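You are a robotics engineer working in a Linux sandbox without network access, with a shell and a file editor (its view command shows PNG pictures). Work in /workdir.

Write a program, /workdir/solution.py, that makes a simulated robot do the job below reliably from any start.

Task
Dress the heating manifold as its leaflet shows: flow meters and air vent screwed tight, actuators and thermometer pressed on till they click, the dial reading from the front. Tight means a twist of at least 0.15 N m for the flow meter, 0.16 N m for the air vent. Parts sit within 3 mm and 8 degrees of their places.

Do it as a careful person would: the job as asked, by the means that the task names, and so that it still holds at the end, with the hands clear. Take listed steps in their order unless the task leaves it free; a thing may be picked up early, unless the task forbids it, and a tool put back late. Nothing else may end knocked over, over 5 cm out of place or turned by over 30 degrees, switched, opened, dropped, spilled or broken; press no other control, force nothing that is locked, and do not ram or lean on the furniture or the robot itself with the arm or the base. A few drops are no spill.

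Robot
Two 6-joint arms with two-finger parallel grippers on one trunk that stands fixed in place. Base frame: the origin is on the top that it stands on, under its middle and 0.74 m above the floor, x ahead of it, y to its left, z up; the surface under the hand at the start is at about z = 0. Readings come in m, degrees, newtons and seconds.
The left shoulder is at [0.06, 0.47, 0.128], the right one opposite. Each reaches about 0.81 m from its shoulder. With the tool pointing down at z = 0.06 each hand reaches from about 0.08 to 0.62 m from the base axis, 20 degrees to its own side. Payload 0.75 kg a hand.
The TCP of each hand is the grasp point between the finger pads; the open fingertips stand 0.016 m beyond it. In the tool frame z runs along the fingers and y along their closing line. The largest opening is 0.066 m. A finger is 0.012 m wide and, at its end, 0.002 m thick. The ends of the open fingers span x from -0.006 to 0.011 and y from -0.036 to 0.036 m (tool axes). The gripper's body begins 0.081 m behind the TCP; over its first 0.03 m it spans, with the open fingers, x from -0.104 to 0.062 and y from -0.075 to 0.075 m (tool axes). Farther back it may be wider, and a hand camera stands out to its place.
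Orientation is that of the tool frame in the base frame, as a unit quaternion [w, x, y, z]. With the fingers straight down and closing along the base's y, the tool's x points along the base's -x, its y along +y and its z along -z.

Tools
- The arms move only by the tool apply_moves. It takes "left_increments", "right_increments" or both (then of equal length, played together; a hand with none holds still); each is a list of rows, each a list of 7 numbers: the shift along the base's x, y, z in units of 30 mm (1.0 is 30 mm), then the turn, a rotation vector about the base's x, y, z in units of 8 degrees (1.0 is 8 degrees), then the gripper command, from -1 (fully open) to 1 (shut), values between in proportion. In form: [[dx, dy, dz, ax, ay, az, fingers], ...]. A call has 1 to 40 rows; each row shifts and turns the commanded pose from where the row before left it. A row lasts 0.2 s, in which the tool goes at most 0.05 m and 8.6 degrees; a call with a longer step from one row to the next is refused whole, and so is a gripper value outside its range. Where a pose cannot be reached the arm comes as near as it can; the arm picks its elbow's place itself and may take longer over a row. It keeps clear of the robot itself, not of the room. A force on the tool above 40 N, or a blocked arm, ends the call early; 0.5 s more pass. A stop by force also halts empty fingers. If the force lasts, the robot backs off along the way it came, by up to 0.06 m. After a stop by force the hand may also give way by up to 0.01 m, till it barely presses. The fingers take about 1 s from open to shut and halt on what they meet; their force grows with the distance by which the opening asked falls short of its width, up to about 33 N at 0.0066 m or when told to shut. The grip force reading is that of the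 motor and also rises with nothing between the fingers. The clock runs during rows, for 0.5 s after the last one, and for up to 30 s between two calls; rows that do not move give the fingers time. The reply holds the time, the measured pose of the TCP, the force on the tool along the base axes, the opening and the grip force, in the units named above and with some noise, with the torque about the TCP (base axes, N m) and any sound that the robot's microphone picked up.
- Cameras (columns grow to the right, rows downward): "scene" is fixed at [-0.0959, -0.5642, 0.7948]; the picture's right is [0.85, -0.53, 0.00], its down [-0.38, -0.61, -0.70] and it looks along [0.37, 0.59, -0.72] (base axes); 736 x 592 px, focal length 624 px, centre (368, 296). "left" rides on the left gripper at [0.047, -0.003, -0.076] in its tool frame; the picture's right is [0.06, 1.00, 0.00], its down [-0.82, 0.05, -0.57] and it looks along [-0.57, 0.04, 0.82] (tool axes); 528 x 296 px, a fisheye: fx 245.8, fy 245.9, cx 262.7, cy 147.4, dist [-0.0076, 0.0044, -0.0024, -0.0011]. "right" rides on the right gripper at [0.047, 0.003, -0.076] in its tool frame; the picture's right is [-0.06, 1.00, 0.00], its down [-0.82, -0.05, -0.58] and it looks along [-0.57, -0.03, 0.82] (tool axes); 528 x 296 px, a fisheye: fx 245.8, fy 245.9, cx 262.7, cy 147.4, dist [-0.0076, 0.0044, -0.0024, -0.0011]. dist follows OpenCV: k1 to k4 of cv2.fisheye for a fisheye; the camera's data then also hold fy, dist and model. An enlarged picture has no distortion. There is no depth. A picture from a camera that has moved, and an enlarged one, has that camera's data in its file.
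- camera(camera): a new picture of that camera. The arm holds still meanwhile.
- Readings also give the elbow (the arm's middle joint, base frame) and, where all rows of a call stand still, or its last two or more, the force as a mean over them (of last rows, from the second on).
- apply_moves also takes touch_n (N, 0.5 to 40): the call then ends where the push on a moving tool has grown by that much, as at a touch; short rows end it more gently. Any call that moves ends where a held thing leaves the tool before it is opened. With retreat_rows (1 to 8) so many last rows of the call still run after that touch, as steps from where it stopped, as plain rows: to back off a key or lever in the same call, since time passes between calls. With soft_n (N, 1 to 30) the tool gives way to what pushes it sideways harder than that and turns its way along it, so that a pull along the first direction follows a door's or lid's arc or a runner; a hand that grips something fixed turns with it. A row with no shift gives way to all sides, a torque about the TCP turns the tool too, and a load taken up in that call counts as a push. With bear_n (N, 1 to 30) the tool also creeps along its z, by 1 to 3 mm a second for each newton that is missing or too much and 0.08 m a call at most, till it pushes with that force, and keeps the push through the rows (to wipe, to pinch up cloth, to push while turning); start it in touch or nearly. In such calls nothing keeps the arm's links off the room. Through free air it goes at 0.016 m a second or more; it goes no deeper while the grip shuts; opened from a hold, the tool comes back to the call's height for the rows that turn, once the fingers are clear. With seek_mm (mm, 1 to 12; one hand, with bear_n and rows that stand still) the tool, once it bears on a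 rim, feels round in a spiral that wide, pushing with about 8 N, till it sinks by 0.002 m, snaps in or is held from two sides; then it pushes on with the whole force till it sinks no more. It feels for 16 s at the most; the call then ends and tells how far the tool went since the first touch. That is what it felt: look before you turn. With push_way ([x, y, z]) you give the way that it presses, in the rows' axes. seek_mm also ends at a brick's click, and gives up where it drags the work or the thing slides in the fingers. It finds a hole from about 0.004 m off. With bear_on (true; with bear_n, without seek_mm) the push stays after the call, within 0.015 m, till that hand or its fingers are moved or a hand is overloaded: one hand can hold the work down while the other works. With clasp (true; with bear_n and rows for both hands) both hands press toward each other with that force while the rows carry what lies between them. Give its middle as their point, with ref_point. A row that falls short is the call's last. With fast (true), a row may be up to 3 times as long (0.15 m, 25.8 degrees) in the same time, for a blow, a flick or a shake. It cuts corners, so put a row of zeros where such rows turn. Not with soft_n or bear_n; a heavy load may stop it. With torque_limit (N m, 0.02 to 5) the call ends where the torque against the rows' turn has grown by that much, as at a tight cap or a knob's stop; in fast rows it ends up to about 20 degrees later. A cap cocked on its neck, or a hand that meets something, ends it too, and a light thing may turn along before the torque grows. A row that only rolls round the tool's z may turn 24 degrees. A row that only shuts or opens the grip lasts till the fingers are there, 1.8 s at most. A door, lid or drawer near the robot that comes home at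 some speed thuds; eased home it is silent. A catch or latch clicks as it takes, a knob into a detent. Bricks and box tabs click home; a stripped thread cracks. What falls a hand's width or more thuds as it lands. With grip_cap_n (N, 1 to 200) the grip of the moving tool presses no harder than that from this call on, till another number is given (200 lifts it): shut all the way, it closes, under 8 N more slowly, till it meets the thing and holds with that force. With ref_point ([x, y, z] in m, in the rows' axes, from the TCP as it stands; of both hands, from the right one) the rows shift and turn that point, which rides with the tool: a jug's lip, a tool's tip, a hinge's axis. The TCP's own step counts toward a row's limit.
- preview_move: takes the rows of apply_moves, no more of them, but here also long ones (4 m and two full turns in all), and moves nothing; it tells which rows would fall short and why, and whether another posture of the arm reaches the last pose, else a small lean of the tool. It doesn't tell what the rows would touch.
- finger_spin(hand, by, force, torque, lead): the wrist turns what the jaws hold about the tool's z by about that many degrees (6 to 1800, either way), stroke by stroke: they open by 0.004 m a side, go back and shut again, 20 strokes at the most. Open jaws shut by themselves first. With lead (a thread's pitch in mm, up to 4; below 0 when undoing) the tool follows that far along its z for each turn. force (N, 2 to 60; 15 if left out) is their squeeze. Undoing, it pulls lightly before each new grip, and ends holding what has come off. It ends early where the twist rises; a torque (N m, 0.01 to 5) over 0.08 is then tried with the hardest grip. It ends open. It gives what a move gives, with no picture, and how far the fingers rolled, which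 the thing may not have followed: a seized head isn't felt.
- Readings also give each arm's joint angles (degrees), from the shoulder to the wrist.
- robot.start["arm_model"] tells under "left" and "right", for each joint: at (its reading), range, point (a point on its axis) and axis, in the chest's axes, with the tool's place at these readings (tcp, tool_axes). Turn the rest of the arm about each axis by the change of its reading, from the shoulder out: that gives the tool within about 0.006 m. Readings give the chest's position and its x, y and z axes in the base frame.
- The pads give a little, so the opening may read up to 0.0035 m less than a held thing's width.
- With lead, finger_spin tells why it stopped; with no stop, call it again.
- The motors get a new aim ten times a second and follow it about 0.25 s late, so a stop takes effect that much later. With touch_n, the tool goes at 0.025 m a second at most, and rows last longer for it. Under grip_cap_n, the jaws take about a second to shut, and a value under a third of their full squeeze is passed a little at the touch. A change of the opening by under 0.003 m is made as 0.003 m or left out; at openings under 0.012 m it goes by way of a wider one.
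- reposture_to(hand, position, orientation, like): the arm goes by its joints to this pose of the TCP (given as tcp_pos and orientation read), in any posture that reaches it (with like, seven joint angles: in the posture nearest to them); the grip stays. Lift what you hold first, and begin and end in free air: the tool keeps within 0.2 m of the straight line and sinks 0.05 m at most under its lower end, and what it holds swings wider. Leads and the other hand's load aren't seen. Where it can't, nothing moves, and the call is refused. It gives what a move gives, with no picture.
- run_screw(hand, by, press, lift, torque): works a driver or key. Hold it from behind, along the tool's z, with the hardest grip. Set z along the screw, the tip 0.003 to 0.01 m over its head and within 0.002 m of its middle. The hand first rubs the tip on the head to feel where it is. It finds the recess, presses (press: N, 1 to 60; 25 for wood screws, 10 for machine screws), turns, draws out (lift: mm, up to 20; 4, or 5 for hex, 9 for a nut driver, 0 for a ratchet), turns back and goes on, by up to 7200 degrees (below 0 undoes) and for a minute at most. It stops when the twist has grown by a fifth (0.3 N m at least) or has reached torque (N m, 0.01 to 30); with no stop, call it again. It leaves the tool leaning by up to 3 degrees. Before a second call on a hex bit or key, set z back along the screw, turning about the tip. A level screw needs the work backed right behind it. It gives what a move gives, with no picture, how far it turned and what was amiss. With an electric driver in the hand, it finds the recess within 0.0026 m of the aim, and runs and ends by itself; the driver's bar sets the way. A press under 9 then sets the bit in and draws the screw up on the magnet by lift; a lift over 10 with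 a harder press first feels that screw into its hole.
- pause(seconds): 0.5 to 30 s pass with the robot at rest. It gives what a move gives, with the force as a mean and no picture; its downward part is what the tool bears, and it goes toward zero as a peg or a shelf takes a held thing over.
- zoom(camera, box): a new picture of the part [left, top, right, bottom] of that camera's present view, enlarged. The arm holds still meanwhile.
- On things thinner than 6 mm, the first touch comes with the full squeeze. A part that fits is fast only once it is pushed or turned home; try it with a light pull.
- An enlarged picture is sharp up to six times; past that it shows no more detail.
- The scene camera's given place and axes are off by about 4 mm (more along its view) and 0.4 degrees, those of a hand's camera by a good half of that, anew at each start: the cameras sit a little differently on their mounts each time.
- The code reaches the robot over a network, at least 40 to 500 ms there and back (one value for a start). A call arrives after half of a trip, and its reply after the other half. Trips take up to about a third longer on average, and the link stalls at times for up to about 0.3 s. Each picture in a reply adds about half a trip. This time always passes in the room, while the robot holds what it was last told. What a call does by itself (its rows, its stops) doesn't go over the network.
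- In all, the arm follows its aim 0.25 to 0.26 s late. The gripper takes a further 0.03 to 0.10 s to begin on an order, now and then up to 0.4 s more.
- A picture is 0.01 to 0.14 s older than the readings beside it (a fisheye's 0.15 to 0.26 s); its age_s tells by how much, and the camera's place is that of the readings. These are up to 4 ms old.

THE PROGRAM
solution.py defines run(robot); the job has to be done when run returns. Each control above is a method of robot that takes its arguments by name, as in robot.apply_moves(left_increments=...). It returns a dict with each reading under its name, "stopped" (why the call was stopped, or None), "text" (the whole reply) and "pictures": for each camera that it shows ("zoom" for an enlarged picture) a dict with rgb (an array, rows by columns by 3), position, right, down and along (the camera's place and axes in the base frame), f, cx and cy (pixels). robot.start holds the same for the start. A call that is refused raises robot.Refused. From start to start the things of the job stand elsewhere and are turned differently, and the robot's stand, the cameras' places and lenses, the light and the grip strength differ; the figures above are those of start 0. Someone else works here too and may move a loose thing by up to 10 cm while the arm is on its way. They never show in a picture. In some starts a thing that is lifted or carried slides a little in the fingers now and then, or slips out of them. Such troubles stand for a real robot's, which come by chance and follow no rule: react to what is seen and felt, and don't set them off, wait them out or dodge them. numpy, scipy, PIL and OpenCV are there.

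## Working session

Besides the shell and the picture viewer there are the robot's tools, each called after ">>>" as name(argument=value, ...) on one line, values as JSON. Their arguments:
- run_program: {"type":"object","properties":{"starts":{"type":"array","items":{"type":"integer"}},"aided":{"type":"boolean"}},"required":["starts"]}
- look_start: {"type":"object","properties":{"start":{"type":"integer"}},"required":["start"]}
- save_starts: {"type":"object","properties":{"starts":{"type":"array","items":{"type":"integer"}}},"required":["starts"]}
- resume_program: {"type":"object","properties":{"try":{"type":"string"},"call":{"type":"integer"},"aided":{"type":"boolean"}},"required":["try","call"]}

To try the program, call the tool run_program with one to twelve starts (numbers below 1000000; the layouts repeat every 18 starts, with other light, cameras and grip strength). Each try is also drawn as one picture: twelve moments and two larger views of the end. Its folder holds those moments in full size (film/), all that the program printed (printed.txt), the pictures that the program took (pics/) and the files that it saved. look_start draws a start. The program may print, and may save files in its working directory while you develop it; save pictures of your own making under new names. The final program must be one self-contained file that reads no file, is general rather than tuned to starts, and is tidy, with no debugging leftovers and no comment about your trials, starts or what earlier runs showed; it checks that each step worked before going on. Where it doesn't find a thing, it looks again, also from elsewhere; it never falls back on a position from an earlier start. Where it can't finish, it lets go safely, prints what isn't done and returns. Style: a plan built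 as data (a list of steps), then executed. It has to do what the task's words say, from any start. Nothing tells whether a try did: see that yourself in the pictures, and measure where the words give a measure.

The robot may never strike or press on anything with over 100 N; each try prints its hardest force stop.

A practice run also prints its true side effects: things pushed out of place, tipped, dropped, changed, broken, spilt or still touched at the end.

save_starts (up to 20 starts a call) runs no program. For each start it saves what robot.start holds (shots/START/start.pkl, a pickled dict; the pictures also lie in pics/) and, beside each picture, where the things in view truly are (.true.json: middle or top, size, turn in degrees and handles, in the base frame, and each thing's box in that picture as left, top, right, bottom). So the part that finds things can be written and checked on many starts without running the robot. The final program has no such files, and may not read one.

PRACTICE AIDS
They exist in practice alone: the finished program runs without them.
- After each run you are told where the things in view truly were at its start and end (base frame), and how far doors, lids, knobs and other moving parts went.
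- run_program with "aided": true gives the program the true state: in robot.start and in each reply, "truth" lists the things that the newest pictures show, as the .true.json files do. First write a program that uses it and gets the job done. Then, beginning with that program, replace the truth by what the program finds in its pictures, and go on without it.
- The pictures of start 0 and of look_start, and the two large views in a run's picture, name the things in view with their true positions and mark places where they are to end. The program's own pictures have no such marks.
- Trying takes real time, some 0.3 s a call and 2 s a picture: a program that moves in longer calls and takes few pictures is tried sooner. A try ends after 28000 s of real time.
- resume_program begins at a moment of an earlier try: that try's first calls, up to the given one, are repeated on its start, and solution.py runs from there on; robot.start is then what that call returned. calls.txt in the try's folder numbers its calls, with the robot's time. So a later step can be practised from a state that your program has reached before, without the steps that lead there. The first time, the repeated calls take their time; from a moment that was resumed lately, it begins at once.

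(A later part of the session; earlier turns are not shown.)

View /workdir/tmp/o.png

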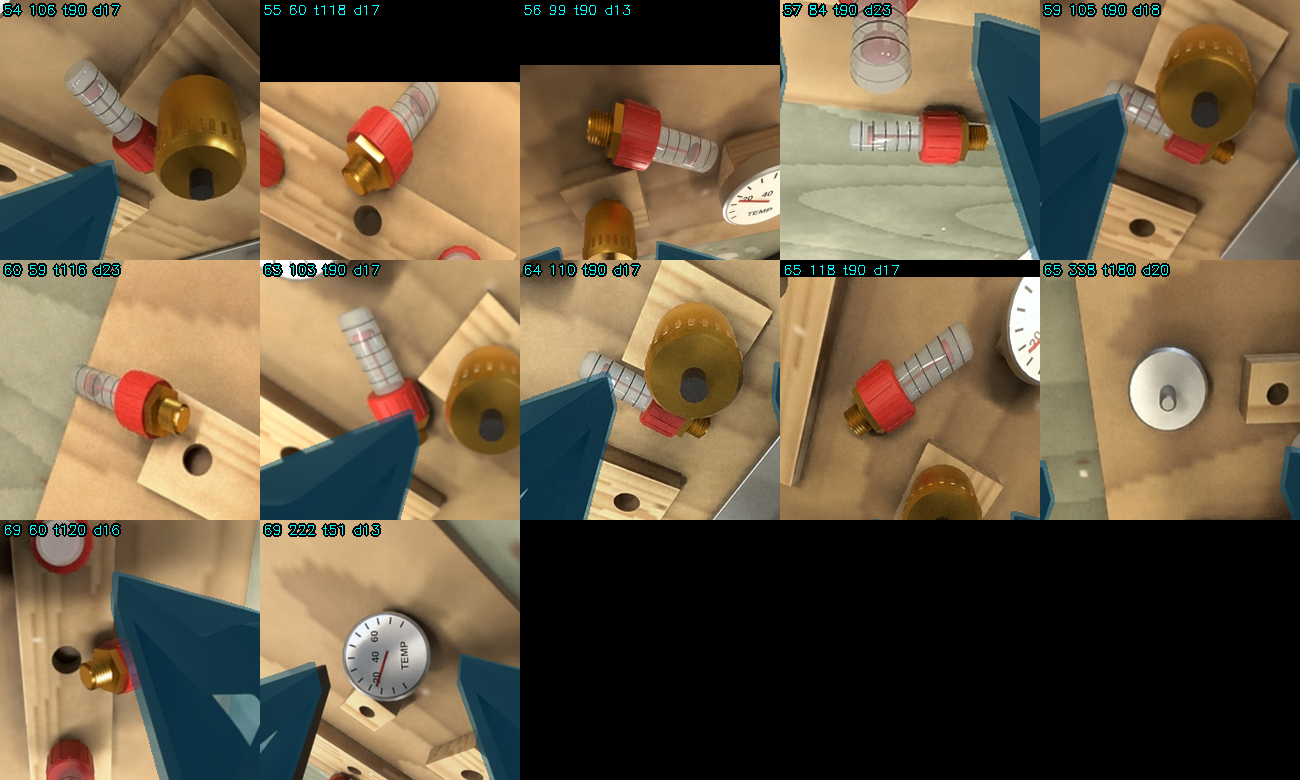

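```bash
cd /workdir; wc -l src/*; cat build.sh
```

```text
     68 src/a_head.py
     35 src/b_kin.py
    319 src/c_fit.py
    203 src/d_arm.py
    156 src/e_parts.py
    129 src/f_rig.py
    165 src/g_find.py
    214 src/h_bench.py
    487 src/i_steps.py
     67 src/j_plan.py
      0 src/old
    149 src/t_log.py
     18 src/u_probe.py
   2010 total
#!/bin/bash
cd /workdir; cat src/[a-s]_*.py $(for t in "$@"; do echo src/$t.py; done) > solution.py; python3 -m py_compile solution.pywc: src/old: Is a directory
```

```bash
cd /workdir; cat src/a_head.py src/b_kin.py src/c_fit.py
```

```text
"""Dress the floor heating manifold as its leaflet shows."""
from copy import copy
from dataclasses import dataclass, field, replace
from functools import lru_cache
from itertools import groupby, product

import cv2
import numpy as np
from scipy.spatial.transform import Rotation

MM = 0.001
UP = np.array([0.0, 0.0, 1.0])


# ---------------------------------------------------------------- geometry

def unit(v):
    v = np.asarray(v, float)
    return v / (np.linalg.norm(v, axis=-1, keepdims=True) + 1e-12)


def turn(axis, degrees):
    return Rotation.from_rotvec(unit(axis) * np.radians(degrees)).as_matrix()


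def turn_vector(rotation):
    return Rotation.from_matrix(rotation).as_rotvec(degrees=True)


def turn_between(a, b):
    """The shortest rotation that takes direction a to direction b."""
    return turn(np.cross(a, b), angle_between(a, b))


def angle_between(a, b):
    return np.degrees(np.arctan2(np.linalg.norm(np.cross(a, b)), np.dot(a, b)))


def heading(v):
    return np.degrees(np.arctan2(v[1], v[0]))


def wrap(degrees):
    return (degrees + 180.0) % 360.0 - 180.0


def pose(position=(0, 0, 0), rotation=np.eye(3)):
    matrix = np.eye(4)
    matrix[:3, :3], matrix[:3, 3] = rotation, position
    return matrix


def inverse(matrix):
    return pose(-matrix[:3, :3].T @ matrix[:3, 3], matrix[:3, :3].T)


def carry(matrix, points):
    return np.asarray(points, float) @ matrix[:3, :3].T + matrix[:3, 3]


def shifted(matrix, shift):
    return pose(matrix[:3, 3] + shift, matrix[:3, :3])


def turned(matrix, rotation, about):
    return pose(about + rotation @ (matrix[:3, 3] - about), rotation @ matrix[:3, :3])


# ---------------------------------------------------------------- kinematics

UPPER_ARM, UPPER_BEND, FOREARM, HAND = 0.3059, 11.31, 0.3, 0.2
AXIS_Y = np.array([0.0, 1.0, 0.0])
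DOWN = np.diag([-1.0, 1.0, -1.0])
# Degrees as an arm reads them; its waist turns toward the trunk as the reading grows.
JOINT_LOW = np.array([-60.0, -100.0, 23.0, -110.0, 12.0, -172.0])
JOINT_HIGH = np.array([76.0, 68.0, 170.0, 110.0, 122.0, 172.0])
SPARE = np.array([2.5, 3.0, 6.0, 15.0, 5.0, 12.0])


def forward(shoulder, joints):
    """Tool pose for the joints: waist, shoulder, elbow, forearm roll, wrist pitch and tool roll."""
    waist, lift, elbow, twist, pitch, roll = joints
    upper, fore = np.radians([lift + UPPER_BEND, lift + elbow])
    reach = [UPPER_ARM * np.sin(upper) + FOREARM * np.sin(fore), 0, UPPER_ARM * np.cos(upper) + FOREARM * np.cos(fore)]
    rotation = (Rotation.from_euler("ZY", [waist, lift + elbow], degrees=True)
                * Rotation.from_euler("ZYZ", [twist, pitch, roll], degrees=True)).as_matrix()
    return pose(shoulder + turn(UP, waist) @ reach + HAND * rotation[:, 2], rotation)


def backward(shoulder, tool, near=np.zeros(6)):
    """Joints for a tool pose, the roll nearest to near's; the elbow is straight where the arm is too short."""
    wrist = tool[:3, 3] - HAND * tool[:3, 2] - shoulder
    span = np.linalg.norm(wrist)
    bend = np.arccos(np.clip((span ** 2 - UPPER_ARM ** 2 - FOREARM ** 2) / (2 * UPPER_ARM * FOREARM), -1, 1))
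    upper = (np.arctan2(np.hypot(*wrist[:2]), wrist[2])
             - np.arctan2(FOREARM * np.sin(bend), UPPER_ARM + FOREARM * np.cos(bend)))
    waist, lift, elbow = heading(wrist), np.degrees(upper) - UPPER_BEND, np.degrees(bend) + UPPER_BEND
    rest = Rotation.from_euler("ZY", [waist, lift + elbow], degrees=True).as_matrix().T @ tool[:3, :3]
    twist, roll = heading(rest[:, 2]), heading([-rest[2, 0], rest[2, 1]])
    pitch = angle_between(rest[:, 2], UP)
    return np.array([waist, lift, elbow, twist, pitch, near[5] + wrap(roll - near[5])])


# ---------------------------------------------------------------- pictures and edge fitting

BRASS, RED, BLUE, STEEL, DARK, GREY, WHITE, ANY = range(8)
CLOSE_UP = 0.2                                                 # within this distance fine lines show


class View:
    """A picture, its camera, and one map for each colour cue."""

    def __init__(self, picture):
        self.rgb = np.asarray(picture["rgb"])
        self.height, self.width = self.rgb.shape[:2]
        self.f, self.centre = float(picture["f"]), np.array([picture["cx"], picture["cy"]]) - 0.5
        self.fisheye = picture.get("model") == "fisheye"
        self.dist = np.asarray(picture.get("dist", np.zeros(4)), float)
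        axes = np.column_stack([picture["right"], picture["down"], picture["along"]])
        self.pose = pose(picture["position"], Rotation.from_matrix(axes).as_matrix())
        self.hidden, self.leniency = np.zeros((self.height, self.width), bool), 0.0
        self.colour = cv2.GaussianBlur(self.rgb.astype(np.float32), (0, 0), 0.7)
        r, g, b = cv2.split(self.colour)
        light = np.log(0.3 * r + 0.55 * g + 0.15 * b + 20)
        cool = (b - 0.5 * (r + g)) / (b + 0.5 * (r + g) + 20)
        self.cues = np.stack([
            (g - b) / (g + b + 20) / 0.35, (r - g) / (r + g + 20) / 0.35, (b - r) / (b + r + 20) / 0.35,
            cool / 0.15, -light / 0.6, cool / 0.15 - light / 0.9, np.log(b + 20) / 0.45, light / 0.45])

    def bend(self, theta):
        return theta * (1 + sum(k * theta ** (2 * i + 2) for i, k in enumerate(self.dist)))

    def pixel(self, points):
        """Pixels of points given in the camera's frame."""
        points = np.asarray(points, float)
        flat, depth = points[..., :2], points[..., 2:]
        if not self.fisheye:
            return self.centre + self.f * flat / np.maximum(depth, 1e-4)
        theta = np.minimum(np.arctan2(np.linalg.norm(flat, axis=-1, keepdims=True), depth), 1.45)
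        return self.centre + self.f * self.bend(theta) * unit(flat)

    def ray(self, pixels):
        """Unit rays in the camera's frame."""
        flat = (np.asarray(pixels, float) - self.centre) / self.f
        if not self.fisheye:
            return unit(np.concatenate([flat, np.ones_like(flat[..., :1])], -1))
        bent = theta = np.linalg.norm(flat, axis=-1, keepdims=True)
        for _ in range(5):
            theta = theta + bent - self.bend(np.minimum(theta, 1.45))
        return np.concatenate([np.sin(theta) * unit(flat), np.cos(theta)], -1)

    def shows(self, pixels, margin=3):
        u, v = np.moveaxis(np.rint(pixels).astype(int), -1, 0)
        inside = (u >= margin) & (u < self.width - margin) & (v >= margin) & (v < self.height - margin)
        return inside & ~self.hidden[np.clip(v, 0, self.height - 1), np.clip(u, 0, self.width - 1)]

    def read(self, cues, pixels):
        """Each row of pixels, read from the map of that row's cue."""
        spots = np.clip(pixels, 0, [self.width - 1, self.height - 1]).astype(np.float32)
        spots[..., 1] += (cues * self.height)[:, None]
        return cv2.remap(self.cues.reshape(-1, self.width), spots, None, cv2.INTER_LINEAR)

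    def contrast(self, cues, inner, outer, unsigned=1.0):
        """How far rows of pixels exceed others in their cue, or else differ in brightness; all are means of lists."""
        def step(maps):
            return np.mean([self.read(maps, a) - self.read(maps, b) for a, b in zip(inner, outer)], 0)

        own = step(cues)
        own = np.where((cues == ANY)[:, None], unsigned * np.abs(own), np.maximum(own, 0))
        return np.maximum(own, self.leniency * unsigned * np.abs(step(0 * cues + ANY))) if self.leniency else own

    def lenient(self, leniency=0.6):
        """The view for things with no telling background: any edge counts, though less than one of the right cue."""
        view = copy(self)
        view.leniency = leniency
        return view


@dataclass
class Outline:
    """Points on a shape's visible edges, with the edges' directions, outward normals and colour cues."""
    points: np.ndarray
    along: np.ndarray
    out: np.ndarray
    cues: np.ndarray

    def only(self, keep):
        return Outline(self.points[keep], self.along[keep], self.out[keep], self.cues[keep])

    def in_picture(self, view, placed):
        """Pixels and outward normals in a view, with the shape placed in the camera's frame."""
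        spot = view.pixel(carry(placed, self.points))
        along = unit(view.pixel(carry(placed, self.points + 1e-4 * self.along)) - spot)
        normal = along[:, ::-1] * [1, -1]
        out = view.pixel(carry(placed, self.points + 1e-4 * self.out)) - spot
        return spot, normal * np.where(np.sum(normal * out, 1) < 0, -1, 1)[:, None]


class Shape:
    """A thing made of cylinders and boxes (given in mm), which knows its edges as seen from anywhere."""

    def __init__(self, spacing=2.0, bore=0.0):
        self.spacing, self.bore, self.rods, self.rims, self.solids = spacing, bore * MM, [], [], []

    def rod(self, start, end, radius, cue, sparse=1.0, corner=(0, 0, 0)):
        """The two flanks of a round bar; as a box's edge it only outlines on the side of its corner."""
        count = max(2, round(np.linalg.norm(np.subtract(end, start)) / (self.spacing * sparse)))
        steps = (np.arange(count)[:, None] + 0.5) / count
        points = np.asarray(start) + steps * np.subtract(end, start)
        self.rods += [[*p * MM, *unit(np.subtract(end, start)), radius * MM, cue, *corner] for p in points]

    def rim(self, xy, z, radius, cue, side=0, inward=False, fine=False):
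        """A level circle; side +1 or -1 keeps the part that outlines a top or a bottom, 0 all of it."""
        count = max(10, round(2 * np.pi * radius / self.spacing))
        for a in np.arange(count) * 2 * np.pi / count:
            c, s = np.cos(a), np.sin(a)
            self.rims.append([(xy[0] + radius * c) * MM, (xy[1] + radius * s) * MM, z * MM, c, s,
                              cue, side, -1 if inward else 1, fine])

    def cylinder(self, xy, z0, z1, radius, cue=None):
        self.solids.append(np.array([*xy, (z0 + z1) / 2, radius, 0, (z1 - z0) / 2]) * MM)
        if cue is not None:
            self.rod((*xy, z0), (*xy, z1), radius, cue)

    def drum(self, z0, z1, radius, cue):
        """A cylinder on the z axis with its whole outline."""
        self.cylinder((0, 0), z0, z1, radius, cue)
        self.rim((0, 0), z0, radius, cue, -1)
        self.rim((0, 0), z1, radius, cue, 1)

    def box(self, middle, size, cue=None, rounding=0.0, sparse=1.0):
        middle, half = np.asarray(middle, float), np.asarray(size, float) / 2
        self.solids.append(np.array([*middle, *(half - 0.3 * rounding)]) * MM)
        for axis in range(3) if cue is not None else ():
            for a, b in ((1, 1), (1, -1), (-1, 1), (-1, -1)):
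                start, end = (np.roll([way, a, b], axis) * (half - rounding) for way in (-1, 1))
                if half[axis] - rounding > 2:
                    self.rod(middle + start, middle + end, rounding, cue, sparse, np.roll([0, a, b], axis))

    def hides(self, eye, points):
        """Whether a solid lies between the eye and each point."""
        solids = np.array(self.solids)[:, None]
        start, half = eye - solids[..., :3], np.maximum(solids[..., 3:] - 0.2 * MM, 0)
        ray = np.where(np.abs(points - eye) < 1e-9, 1e-9, points - eye)[None]
        a, b = (-half - start) / ray, (half - start) / ray
        enter, leave = np.minimum(a, b), np.maximum(a, b)
        flat = np.sum(ray[..., :2] ** 2, -1)
        closest = -np.sum(start[..., :2] * ray[..., :2], -1) / flat
        chord = closest ** 2 - (np.sum(start[..., :2] ** 2, -1) - half[..., 0] ** 2) / flat
        chord = np.sign(chord) * np.sqrt(np.abs(chord))
        is_round = solids[..., 4] == 0
        first = np.maximum(np.where(is_round, closest - chord, enter[..., :2].max(-1)), enter[..., 2])
        last = np.minimum(np.where(is_round, closest + chord, leave[..., :2].min(-1)), leave[..., 2])
        hit = (first < last) & (first < 1) & (last > 0)
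        if self.bore:
            ends = (np.linalg.norm(eye[:2] + np.clip(at, 0, 1)[..., None] * ray[..., :2], axis=-1) for at in (first, last))
            hit &= np.maximum(*ends) > self.bore + 0.2 * MM
        return hit.any(0)

    def within(self, points, margin):
        """Which points lie within a margin of the box round all the solids."""
        solids = np.array(self.solids)
        half = np.where(solids[:, 3:] == 0, solids[:, 3:4], solids[:, 3:]) + margin
        return ((points > (solids[:, :3] - half).min(0)) & (points < (solids[:, :3] + half).max(0))).all(1)

    def distance(self, points):
        """How far each point lies outside the solids."""
        solids = np.array(self.solids)[:, None]
        offset = np.abs(points - solids[..., :3])
        is_round = solids[..., 4] == 0
        gaps = np.stack([np.where(is_round, np.hypot(offset[..., 0], offset[..., 1]), offset[..., 0]) - solids[..., 3],
                         np.where(is_round, -1.0, offset[..., 1] - solids[..., 4]), offset[..., 2] - solids[..., 5]])
        return (np.linalg.norm(np.maximum(gaps, 0), axis=0) + np.minimum(gaps.max(0), 0)).min(0)

    def edges(self, eye):
        """All candidate edge points, and which of them show from the eye."""
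        rods, rims = np.array(self.rods).reshape(-1, 11), np.array(self.rims).reshape(-1, 9)
        along, radius = rods[:, 3:6], rods[:, 6:7]
        sight = eye - rods[:, :3]
        sight = sight - along * np.sum(sight * along, 1, keepdims=True)
        share = np.minimum(radius / np.linalg.norm(sight, axis=1, keepdims=True), 1)
        outs = [share * unit(sight) + way * np.sqrt(1 - share ** 2) * np.cross(along, unit(sight))
                for way in (1, -1)]
        radial = np.column_stack([rims[:, 3:5], np.zeros(len(rims))])
        sight = unit(eye - rims[:, :3])
        facing = np.sum(sight * radial, 1) > 0
        outlines = (rims[:, 6] == 0) | (facing != (rims[:, 6] * sight[:, 2] > 0))
        outlines &= (rims[:, 8] == 0) | ((np.abs(sight[:, 2]) < 0.89) & (np.linalg.norm(eye) < CLOSE_UP))
        outline = Outline(
            np.vstack([rods[:, :3] + radius * outs[0], rods[:, :3] + radius * outs[1], rims[:, :3]]),
            np.vstack([along, along, np.cross(UP, radial)]), np.vstack([*outs, radial * rims[:, 7:8]]),
            np.concatenate([rods[:, 7], rods[:, 7], rims[:, 5]]).astype(int))
        beside = np.vstack([*outs, np.zeros_like(radial)]) * 0.6 * MM
        shown = np.concatenate([(out * rods[:, 8:] >= 0).all(1) for out in outs] + [outlines])
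        return outline, shown & ~self.hides(eye, outline.points + beside)

    def outline(self, view, placed, blockers=()):
        """The edges that a view shows; blockers are (shape, pose) pairs in the camera's frame."""
        outline, shown = self.edges(inverse(placed)[:3, 3])
        points = carry(placed, outline.points)
        shown &= (points[:, 2] > 0.01) & view.shows(view.pixel(points))
        for shape, where in blockers:
            shown &= ~shape.hides(inverse(where)[:3, 3], carry(inverse(where), points))
        return outline.only(shown)


def edge_strength(view, cues, spots, normals, offsets, width=1.0):
    """How well each point, moved along its normal by each offset, lies on an edge of its cue (0 to 1)."""
    line = spots[:, None] + offsets[None, :, None] * normals[:, None]
    across, along = width * normals[:, None], normals[:, None, ::-1] * [1, -1]
    step = view.contrast(cues, *([line + side * across + k * along for k in (-1.5, 0, 1.5)] for side in (-1, 1)))
    return step / (step + 0.4)


def centre_on_edges(view, spots, normals):
    """Move points to where the colour itself changes fastest; the cues put an edge toward its darker side."""
    offsets = np.arange(-2.5, 2.6, 0.5)
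    line = (spots[:, None] + offsets[None, :, None] * normals[:, None]).astype(np.float32)
    colours = cv2.remap(view.colour, line, None, cv2.INTER_LINEAR, borderMode=cv2.BORDER_REPLICATE)
    change = np.sum((colours[:, 2:] - colours[:, :-2]) ** 2, -1)
    weights = change ** 2 * np.exp(-0.5 * (offsets[1:-1] / 1.5) ** 2) + 1e-6
    return spots + normals * (weights @ offsets[1:-1] / weights.sum(1))[:, None]


def match_edges(view, outline, placed, reach):
    """For each outline point the nearest good edge: its pixel, normal and weight."""
    spots, normals = outline.in_picture(view, placed)
    pitch = max(0.5, reach / 8)
    offsets = np.arange(-np.ceil(2.2 * reach / pitch) - 1, np.ceil(2.2 * reach / pitch) + 1.5) * pitch
    strength = edge_strength(view, outline.cues, spots, normals, offsets, max(1.0, pitch))
    before, here, after = strength[:, :-2], strength[:, 1:-1], strength[:, 2:]
    merit = np.where((here >= before) & (here > after), here, 0) * np.exp(-0.5 * (offsets[1:-1] / reach) ** 2)
    best = (np.arange(len(spots)), merit.argmax(1))
    curve = np.minimum(before[best] - 2 * here[best] + after[best], -1e-6)
    offset = offsets[1:-1][best[1]] + pitch * np.clip(0.5 * (before[best] - after[best]) / curve, -0.5, 0.5)
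    found = spots + offset[:, None] * normals
    if reach <= 2:
        found = centre_on_edges(view, found, normals)
    return found, normals, np.where((merit[best] > 0) & view.shows(found), here[best] ** 2, 0)


@dataclass
class Fit:
    """A shape's pose in a camera's frame, the share of its edges that were found, and their number."""
    placed: np.ndarray
    support: float = 0.0
    count: int = 0
    information: np.ndarray = field(default_factory=lambda: np.zeros((6, 6)))


def nudge(placed, step):
    return placed @ pose(step[:3], Rotation.from_rotvec(step[3:]).as_matrix())


def difference(placed, other):
    """The step that nudges placed onto other."""
    relative = inverse(placed) @ other
    return np.concatenate([relative[:3, 3], Rotation.from_matrix(relative[:3, :3]).as_rotvec()])


def fit_shape(view, shape, placed, prior, reaches=(6, 4, 3, 2, 1.5, 1.2), blockers=()):
    """Move a shape onto the picture's edges. prior(pose) gives residuals, in standard deviations."""
    basis = np.eye(6) * 1e-5
    for reach in reaches:
        outline = shape.outline(view, placed, blockers)
        if len(outline.cues) < 12:
            return Fit(placed)
        found, normals, weights = match_edges(view, outline, placed, reach)

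        def residuals(at):
            return np.concatenate([np.sum((view.pixel(carry(at, outline.points)) - found) * normals, 1), prior(at)])

        base = residuals(placed)
        slopes = np.column_stack([(residuals(nudge(placed, d)) - base) / 1e-5 for d in basis])
        step, count = np.zeros(6), len(weights)
        for _ in range(5):
            miss = (base + slopes @ step)[:count]
            trust = np.ones(len(base))
            trust[:count] = weights / (1 + (miss / (0.5 * reach)) ** 2) / max(1.0, 0.5 * reach) ** 2
            information = slopes.T @ (trust[:, None] * slopes)
            step = -np.linalg.solve(information + np.eye(6), slopes.T @ (trust * base))
        placed = nudge(placed, step)
    near = np.abs((base + slopes @ step)[:count]) < max(1.2, reach)
    return Fit(placed, float(np.mean(near & (weights > 0.04))), count, information)


def best_shifts(view, outline, placed, span, pitch, keep=1):
    """Slide an outline over the picture; gives (score, pixel shift) for the best few places."""
    spots, normals = outline.in_picture(view, placed)
    grid = np.arange(-np.ceil(span / pitch), np.ceil(span / pitch) + 1) * pitch
    shifts = np.stack(np.meshgrid(grid, grid), -1).reshape(-1, 2)
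    moved, across = spots[:, None] + shifts[None], max(1.0, pitch) * normals[:, None]
    step = view.contrast(outline.cues, [moved - across], [moved + across], 0.5)
    shown = view.shows(moved)
    scores = (np.sum(shown * step / (step + 0.4), 0) / (0.7 * shown.sum(0) + 0.3 * len(spots))).astype(np.float32)
    square = scores.reshape(len(grid), -1)
    peaks = np.flatnonzero(square >= cv2.dilate(square, np.ones((5, 5), np.uint8)))
    return [(scores[i], shifts[i]) for i in peaks[np.argsort(-scores[peaks])][:keep]]


def best_starts(view, shape, guesses, span, blockers, pitch):
    """(guess, start) pairs, best first: each guessed pose swung by up to span pixels to where it matches well."""
    starts = []
    for guess in guesses:
        outline = shape.outline(view, guess, blockers)
        if len(outline.cues) < 12:
            continue
        outline = outline.only(np.unique(np.linspace(0, len(outline.cues) - 1, 240).astype(int)))
        middle = np.median(view.pixel(carry(guess, outline.points)), 0)
        for score, shift in best_shifts(view, outline, guess, span, pitch, keep=2):
            swing = turn_between(view.ray(middle), view.ray(middle + shift))
            starts.append((score, guess, turned(guess, swing, np.zeros(3))))
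    return [start[1:] for start in sorted(starts, key=lambda start: -start[0])]


def search_shape(view, shape, guesses, span, prior, blockers=(), pitch=3.0, tries=3):
    """The best fit of a shape within span pixels of any of the guessed poses."""
    starts = best_starts(view, shape, guesses, span, blockers, pitch)[:tries]
    fits = [fit_shape(view, shape, placed, prior, blockers=blockers) for _, placed in starts]
    return max(fits, key=lambda fit: fit.support * fit.count ** 0.25, default=Fit(guesses[0]))
```

```bash
cd /workdir; cat src/e_parts.py src/g_find.py
```

```text
# ---------------------------------------------------------------- the kit (mm)

BOARD_TOP = 9 * MM
PORT_X, END_X, RED_Y, BLUE_Y = (-65, -5, 55), 118.1, 50, -45
BAR_TOP, BOSS_TOP, VALVE_TOP, POCKET_TOP = 78.7, 93, 95, 103
NEEDLE = 160.0                                                 # degrees from the dial's lettering to its needle


def manifold_shape():
    """Origin under the plate's middle, the ball valves toward -x, the red bar toward +y."""
    shape = Shape(2.0)
    shape.box((0, 0, 4.7), (328.2, 168.2, 3), STEEL, 0.3, 2)
    for y, cue in ((RED_Y, RED), (BLUE_Y, BLUE)):
        shape.box((15, y, BAR_TOP - 16.7), (249.4, 33.4, 33.4), BRASS, 4.5, 2)
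        shape.box((-136.9, y, BAR_TOP + 7.4), (42.8, 11.1, 8.2), cue, 2)
        shape.box((-134, y, BAR_TOP - 16), (48, 30, 30))
        shape.box((144, y, BAR_TOP - 16), (10, 28, 28))
    for x in (*PORT_X, END_X):
        shape.cylinder((x, RED_Y), BAR_TOP, BOSS_TOP, 12.3, ANY)
        shape.rim((x, RED_Y), BOSS_TOP - 0.3, 12.3, ANY)
        shape.rim((x, RED_Y), BOSS_TOP, 7.6, ANY)
    for x in PORT_X:
        shape.cylinder((x, BLUE_Y), BAR_TOP, BAR_TOP + 5, 16)
        shape.cylinder((x, BLUE_Y), BAR_TOP + 5, VALVE_TOP - 1, 13.3, ANY)
        shape.rim((x, BLUE_Y), VALVE_TOP - 1, 13.3, ANY, 1)
        shape.rim((x, BLUE_Y), VALVE_TOP, 12, ANY)
        shape.cylinder((x, BLUE_Y), VALVE_TOP, VALVE_TOP + 5.2, 1.9, STEEL)
        shape.rim((x, BLUE_Y), VALVE_TOP + 5.2, 1.9, STEEL, 1)
    shape.cylinder((END_X, BLUE_Y), BAR_TOP, POCKET_TOP, 8.8, ANY)
    shape.rim((END_X, BLUE_Y), POCKET_TOP - 0.4, 8.8, ANY)
    shape.rim((END_X, BLUE_Y), POCKET_TOP, 4.5, ANY)
    for x in (-103, 82):
        shape.box((x, 2.5, 27), (10, 145, 42))
    return shape


def flow_meter_shape():
    shape = Shape(1.5)
    shape.cylinder((0, 0), 0, 15, 6.5)
    shape.drum(15.1, 31.5, 13.1, RED)
    shape.cylinder((0, 0), 31.5, 67, 7.5, ANY)
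    shape.rim((0, 0), 33, 7.5, RED, -1, inward=True)
    shape.rim((0, 0), 67, 7.5, ANY, 1)
    for z, side in product(np.arange(39.3, 64, 6), (-1, 1)):
        shape.rim((0, 0), z + 0.23 * side, 7.6, DARK, -1, inward=side > 0, fine=True)
    return shape


def vent_shape():
    shape = Shape(1.5)
    shape.cylinder((0, 0), 0, 21, 6.5)
    shape.drum(21, 52.5, 17, BRASS)
    shape.cylinder((0, 0), 52.5, 56.2, 15)
    shape.rim((0, 0), 56.2, 15, ANY)
    shape.drum(56.2, 64.3, 4.35, GREY)
    return shape


def ring_shape():
    shape = Shape(1.5, bore=13.9)
    shape.drum(1, 8, 19.55, GREY)
    shape.cylinder((0, 0), 8, 15, 16.15)
    shape.rim((0, 0), 15, 16.15, WHITE, -1)
    shape.rim((0, 0), 15, 13.9, DARK, 1)
    shape.rim((0, 0), 15, 13.9, GREY, -1, inward=True)
    shape.rim((0, 0), 1, 13.9, GREY, 1, inward=True)
    return shape


def actuator_shape():
    shape = Shape(1.8)
    shape.drum(0, 45, 21.1, WHITE)
    shape.cylinder((0, 0), 45, 50, 18.05)
    shape.drum(50, 53, 7.9, BLUE)
    for z, radius in ((0, 16.8), (13.7, 21.15), (19.6, 21.15), (50, 18.05)):
        shape.rim((0, 0), z, radius, ANY)
    return shape


def thermometer_shape():
    shape = Shape(1.5)
    shape.cylinder((0, 0), 0, 20, 4)
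    shape.drum(20, 32.5, 20, STEEL)
    shape.rim((0, 0), 33.5, 18.7, WHITE)
    return shape


def dial_shape():
    """The ticks and the needle on the thermometer's face, whose lettering runs along x."""
    shape = Shape(0.8)
    shape.cylinder((0, 0), -13.5, -0.5, 20)
    for degrees in range(-30, 211, 20):
        out, across, _ = turn(UP, degrees).T
        shape.rod(15 * out, 17.2 * out, 0.45, DARK)
        shape.rod(16.1 * out - 0.2 * across, 16.1 * out + 0.2 * across, 1.35, DARK)
    shape.rod(np.zeros(3), 11 * turn(UP, NEEDLE)[:, 0], 0.45, RED, 1.5)
    return shape


def board_shape():
    shape = Shape(8.0)
    shape.box((0, 0, -4.5), (840, 300, 9), RED)
    return shape


@dataclass(frozen=True, eq=False)
class Kind:
    """A kind of part. Heights count from its foot; the fingers hold it by its drum, from tip upward."""
    name: str
    shape: Shape
    colour: int
    width: float
    tip: float
    middle: float
    height: float
    lean: float
    least_evidence: float


FLOW_METER = Kind("flow meter", flow_meter_shape(), RED, 26 * MM, 19 * MM, 27 * MM, 69 * MM, 90, 70)
VENT = Kind("air vent", vent_shape(), BRASS, 34 * MM, 27 * MM, 40 * MM, 64 * MM, 90, 110)
RING = Kind("adapter ring", ring_shape(), GREY, 38.5 * MM, 2 * MM, 8 * MM, 15 * MM, 20, 90)
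ACTUATOR = Kind("actuator", actuator_shape(), WHITE, 42 * MM, 20 * MM, 27 * MM, 54 * MM, 90, 150)
THERMOMETER = Kind("dial thermometer", thermometer_shape(), STEEL, 40.5 * MM, 21 * MM, 28 * MM, 33.5 * MM, 52, 100)
KINDS = FLOW_METER, VENT, ACTUATOR, THERMOMETER, RING
SCREWED = FLOW_METER, VENT
STEMMED = *SCREWED, THERMOMETER
MANIFOLD, BOARD, DIAL = manifold_shape(), board_shape(), dial_shape()


@dataclass(frozen=True, eq=False)
class Port:
    """A part's place on the manifold, with the heights of its foot as it enters, as it rests loose and when home."""
    name: str
    kind: Kind
    xy: tuple
    mouth: float
    rest: float
    seat: float

    def foot(self, height, spin=0.0):
        return pose(np.array([*self.xy, height]) * MM, turn(UP, spin))

    def holds(self, foot):
        """Whether a foot's pose on the manifold is that of a part that has entered this port."""
        return (np.linalg.norm(foot[:2, 3] / MM - self.xy) < 3.5
                and foot[2, 3] / MM < self.rest + np.clip(0.6 * (self.mouth - self.rest), 3.5, 4.5))


BOSSES = [Port(f"flow meter {n}", FLOW_METER, (x, RED_Y), BOSS_TOP, 86.6, 82) for n, x in enumerate(PORT_X, 1)]
END_BOSS = Port("air vent", VENT, (END_X, RED_Y), BOSS_TOP, 88, 82)
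VALVES = [Port(f"adapter ring {n}", RING, (x, BLUE_Y), VALVE_TOP, 83, 83) for n, x in enumerate(PORT_X, 1)]
COLLARS = [Port(f"actuator {n}", ACTUATOR, (x, BLUE_Y), 98, 93, 92) for n, x in enumerate(PORT_X, 1)]
POCKET = Port("thermometer", THERMOMETER, (END_X, BLUE_Y), POCKET_TOP, 90.5, 83)


# ---------------------------------------------------------------- finding things

def level_grid(xs, ys, z):
    return np.stack(np.broadcast_arrays(xs[:, None], ys[None], z), -1)


def likely_places(view, shape, cue, level, foot, step, headings=(0,)):
    """Where a view, laid flat, best shows the shape's section at a level in its colour: (score, pose), best first."""
    grid = level_grid(np.arange(-0.12, 0.62, step), np.arange(-0.72, 0.72, step), foot + level)
    points = carry(inverse(view.pose), grid)
    pixels = view.pixel(points)
    shown = view.shows(pixels) & (points[..., 2] > 0.01)
    if not shown.any():
        return []
    chart = view.read(np.full(len(grid), cue), pixels)
    chart = np.clip(chart - np.median(chart[shown]), -1.5, 1.5) * shown
    size = max(np.hypot(*(np.abs(solid[:2]) + solid[3:5])) for solid in shape.solids) + 7 * step
    span = step * np.arange(-int(size / step), int(size / step) + 1)
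    scores = []
    for degrees in headings:
        around = level_grid(span, span, level) @ turn(UP, degrees)
        gaps = shape.distance(around.reshape(-1, 3)).reshape(around.shape[:2])
        inside, outside = gaps < 0, (2 * step < gaps) & (gaps < 7 * step)
        scores.append(cv2.filter2D(chart, -1, inside / inside.sum() - 0.8 * outside / outside.sum()))
    best = np.max(scores, 0)
    peaks = np.argwhere((best >= cv2.dilate(best, np.ones((17, 17), np.uint8))) & (best > 0))
    places = [(best[i, j], pose([*grid[i, j, :2], foot], turn(UP, headings[np.argmax([s[i, j] for s in scores])])))
              for i, j in peaks]
    return sorted(places, key=lambda place: -place[0])


def find_level(view, shape, cue, level, step, near=None):
    """The best fit of a long thing that lies level on the board's top, near a point if one is given."""
    places = [place for _, place in likely_places(view, shape, cue, level, BOARD_TOP, step, range(0, 360, 4))
              if near is None or np.linalg.norm(place[:3, 3] - near) < 0.25]
    fits = []
    for place, flip in product(places[:2], (0, 180)):
        guess = inverse(view.pose) @ place @ pose(rotation=turn(UP, flip))
        prior = gaussian_prior(guess, np.diag([0.05, 0.03, 0.015, 0.06, 0.06, 0.1]) ** 2)
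        guesses = [guess @ pose((along, 0, 0), turn(UP, degrees))
                   for along in (-0.06, -0.03, 0, 0.03, 0.06) for degrees in (-3, 0, 3)]
        span = 0.02 * view.f / np.linalg.norm(guess[:3, 3])
        fit = search_shape(view, shape, guesses, span, prior, pitch=2, tries=8)
        fits.append(fit_shape(view, shape, fit.placed, prior, reaches=(8, 8, 6, 4, 3, 2, 1.5, 1.2)))
    return max(fits, key=lambda fit: fit.support * fit.count ** 0.25, default=Fit(np.eye(4)))


@dataclass(eq=False)
class Part:
    """A part, its foot's pose, the share of its edges that the picture showed, and their length less the rest's."""
    kind: Kind
    pose: np.ndarray
    support: float = 1.0
    evidence: float = 0.0
    tries: int = 0

    @property
    def middle(self):
        return carry(self.pose, UP * self.kind.middle)

    @property
    def tilt(self):
        return angle_between(self.pose[:3, 2], UP)

    def among(self, parts, within=25 * MM):
        return any(np.linalg.norm(self.middle - part.middle) < within for part in parts)


def part_points(kind):
    return np.array([(*turn(UP, degrees)[0, :2] * radius, z + end * half)
                     for _, _, z, radius, _, half in kind.shape.solids
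                     for end in (-1, 0, 1) for degrees in range(0, 360, 30)])


def resting(kind, point, tilt=0, toward=0, sight=UP):
    """The pose of a part on the board, its middle on a line of sight through a point, its top tilted to a heading."""
    placed = pose(rotation=turn(UP, toward) @ turn(AXIS_Y, tilt)) @ pose(-UP * kind.middle)
    height = BOARD_TOP - carry(placed, part_points(kind))[:, 2].min() + 5 * MM * (kind in STEMMED and tilt == 0)
    return shifted(placed, point + sight * (height - point[2]) / sight[2])


def any_pose(kind, point, view):
    """Guesses for all the ways in which a part that shows at a point may rest."""
    ways = [(0, 0), *((kind.lean, toward) for toward in range(0, 360, 30))] + [(180, 0)] * (kind not in SCREWED)
    return [resting(kind, point, *way, view.pose[:3, 3] - point) for way in ways]


def fit_part(view, kind, guesses, span, blockers, doubt, axes=np.eye(3)):
    """The part as it best fits the view within span of a guessed pose; the first guess is the likeliest.

    doubt: how far it may lie from the guess along (mm) and about (degrees) the axes. blockers: (shape, pose) pairs.
    """
    eye, middle, axes = inverse(view.pose), UP * kind.middle, view.pose[:3, :3].T @ axes
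    guesses, blockers = [eye @ guess for guess in guesses], [(shape, eye @ where) for shape, where in blockers]
    pixels = span * view.f / np.linalg.norm(carry(guesses[0], middle))
    by_tilt = {}
    for guess, start in best_starts(view, kind.shape, guesses, pixels, blockers, max(1.5, pixels / 10)):
        by_tilt.setdefault(round(angle_between(guess[:3, 2], eye[:3, 2]) / 10), []).append((guess, start))
    parts = [Part(kind, view.pose @ guesses[0], 0.0)]
    for guess, start in (pair for group in by_tilt.values() for pair in group[:2 + len(group) // 16]):
        def prior(at):
            return np.concatenate([(carry(at, middle) - carry(guess, middle)) @ axes / MM,
                                   turn_vector(at[:3, :3] @ guess[:3, :3].T) @ axes]) / doubt

        fit = fit_shape(view, kind.shape, start, prior, (4, 3, 2, 1.5, 1.2), blockers)
        evidence = fit.count * (2 * fit.support - 1) * kind.shape.spacing - 3 * np.sum(prior(fit.placed) ** 2)
        evidence *= 1 if angle_between(guess[:3, 2], guesses[0][:3, 2]) < 40 else 0.75
        part = Part(kind, view.pose @ fit.placed, fit.support, evidence)
        parts.append(read_dial(view, part) if kind is THERMOMETER and fit.support > 0.35 else part)
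    return max(parts, key=lambda part: part.evidence)


def read_dial(view, part):
    """Turn a thermometer's pose so that its dial's lettering runs along x; without a needle it is no thermometer."""
    face = inverse(view.pose) @ part.pose @ pose(UP * part.kind.height)
    if inverse(face)[2, 3] < 0:
        return part
    spokes = np.array([np.outer(np.linspace(3, 13, 12) * MM, turn(UP, degrees)[:, 0]) for degrees in range(360)])
    redness = view.read(np.full(360, RED), view.pixel(carry(face, spokes))).mean(1)
    redness -= np.median(redness)
    if redness.max() < 0.12:
        return Part(part.kind, part.pose, 0.0)
    near = redness.argmax() + np.arange(-15, 16)
    face = face @ pose(rotation=turn(UP, np.average(near, weights=np.maximum(redness[near % 360], 0) ** 2) - NEEDLE))
    strict = view.lenient(0)
    prior = gaussian_prior(face, np.diag([4 * MM] * 3 + [0.35, 0.35, 0.15]) ** 2)
    guesses = [face @ pose(rotation=turn(UP, degrees)) for degrees in (0, -5, 5)]
    starts = best_starts(strict, DIAL, guesses, 2.5 * MM * view.f / np.linalg.norm(face[:3, 3]), (), 1.0)[:2]
    fits = [fit_shape(strict, DIAL, start, prior, (2, 1.5, 1.2, 1.2)) for _, start in starts]
    fit = max(fits, key=lambda fit: fit.support, default=Fit(face))
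    foot = view.pose @ (fit.placed if fit.support > 0.7 else face) @ pose(-UP * part.kind.height)
    return Part(part.kind, foot, max(part.support, fit.support), part.evidence + 150 * (fit.support > 0.7))


def fit_resting(view, kind, guesses, span, blockers):
    tilt = 8 if kind is RING else 2
    return fit_part(view, kind, guesses, span, blockers, (20, 20, 5, tilt, tilt, 20))


def in_plain_view(view, point, blockers):
    """Whether the view shows all round a point, from well above it."""
    eye, around = view.pose[:3, 3], point + [0.02 * turn(UP, degrees)[0] for degrees in range(0, 360, 45)]
    return (angle_between(eye - point, UP) < 58 and view.shows(view.pixel(carry(inverse(view.pose), around))).all()
            and not any(shape.hides(carry(inverse(where), eye), carry(inverse(where), [point, point * [1, 1, 0]])).all()
                        for shape, where in blockers))


def detect(view, blockers, expected=()):
    """All loose parts in a view: each kind is fitted where one is expected, and where a patch of its colour shows."""
    parts, found = [], []
    for kind in KINDS:
        patches = [place[:3, 3] + UP * kind.middle for score, place in
                   likely_places(view, kind.shape, kind.colour, kind.middle, BOARD_TOP, 2 * MM) if score > 0.22]
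        trials = [[part.pose, *any_pose(kind, part.middle, view)] for part in expected if part.kind is kind]
        trials += [any_pose(kind, patch, view) for patch in patches if in_plain_view(view, patch, blockers)][:8]
        for guesses in trials:
            sure = [part for part in parts if part.evidence > 1.4 * part.kind.least_evidence]
            if not Part(kind, guesses[0]).among(sure, 20 * MM):
                parts.append(fit_resting(view, kind, guesses, 17 * MM, blockers))
    for part in sorted(parts, key=lambda part: -part.evidence):
        if part.evidence > part.kind.least_evidence and not part.among(found):
            found.append(part)
    return found
```

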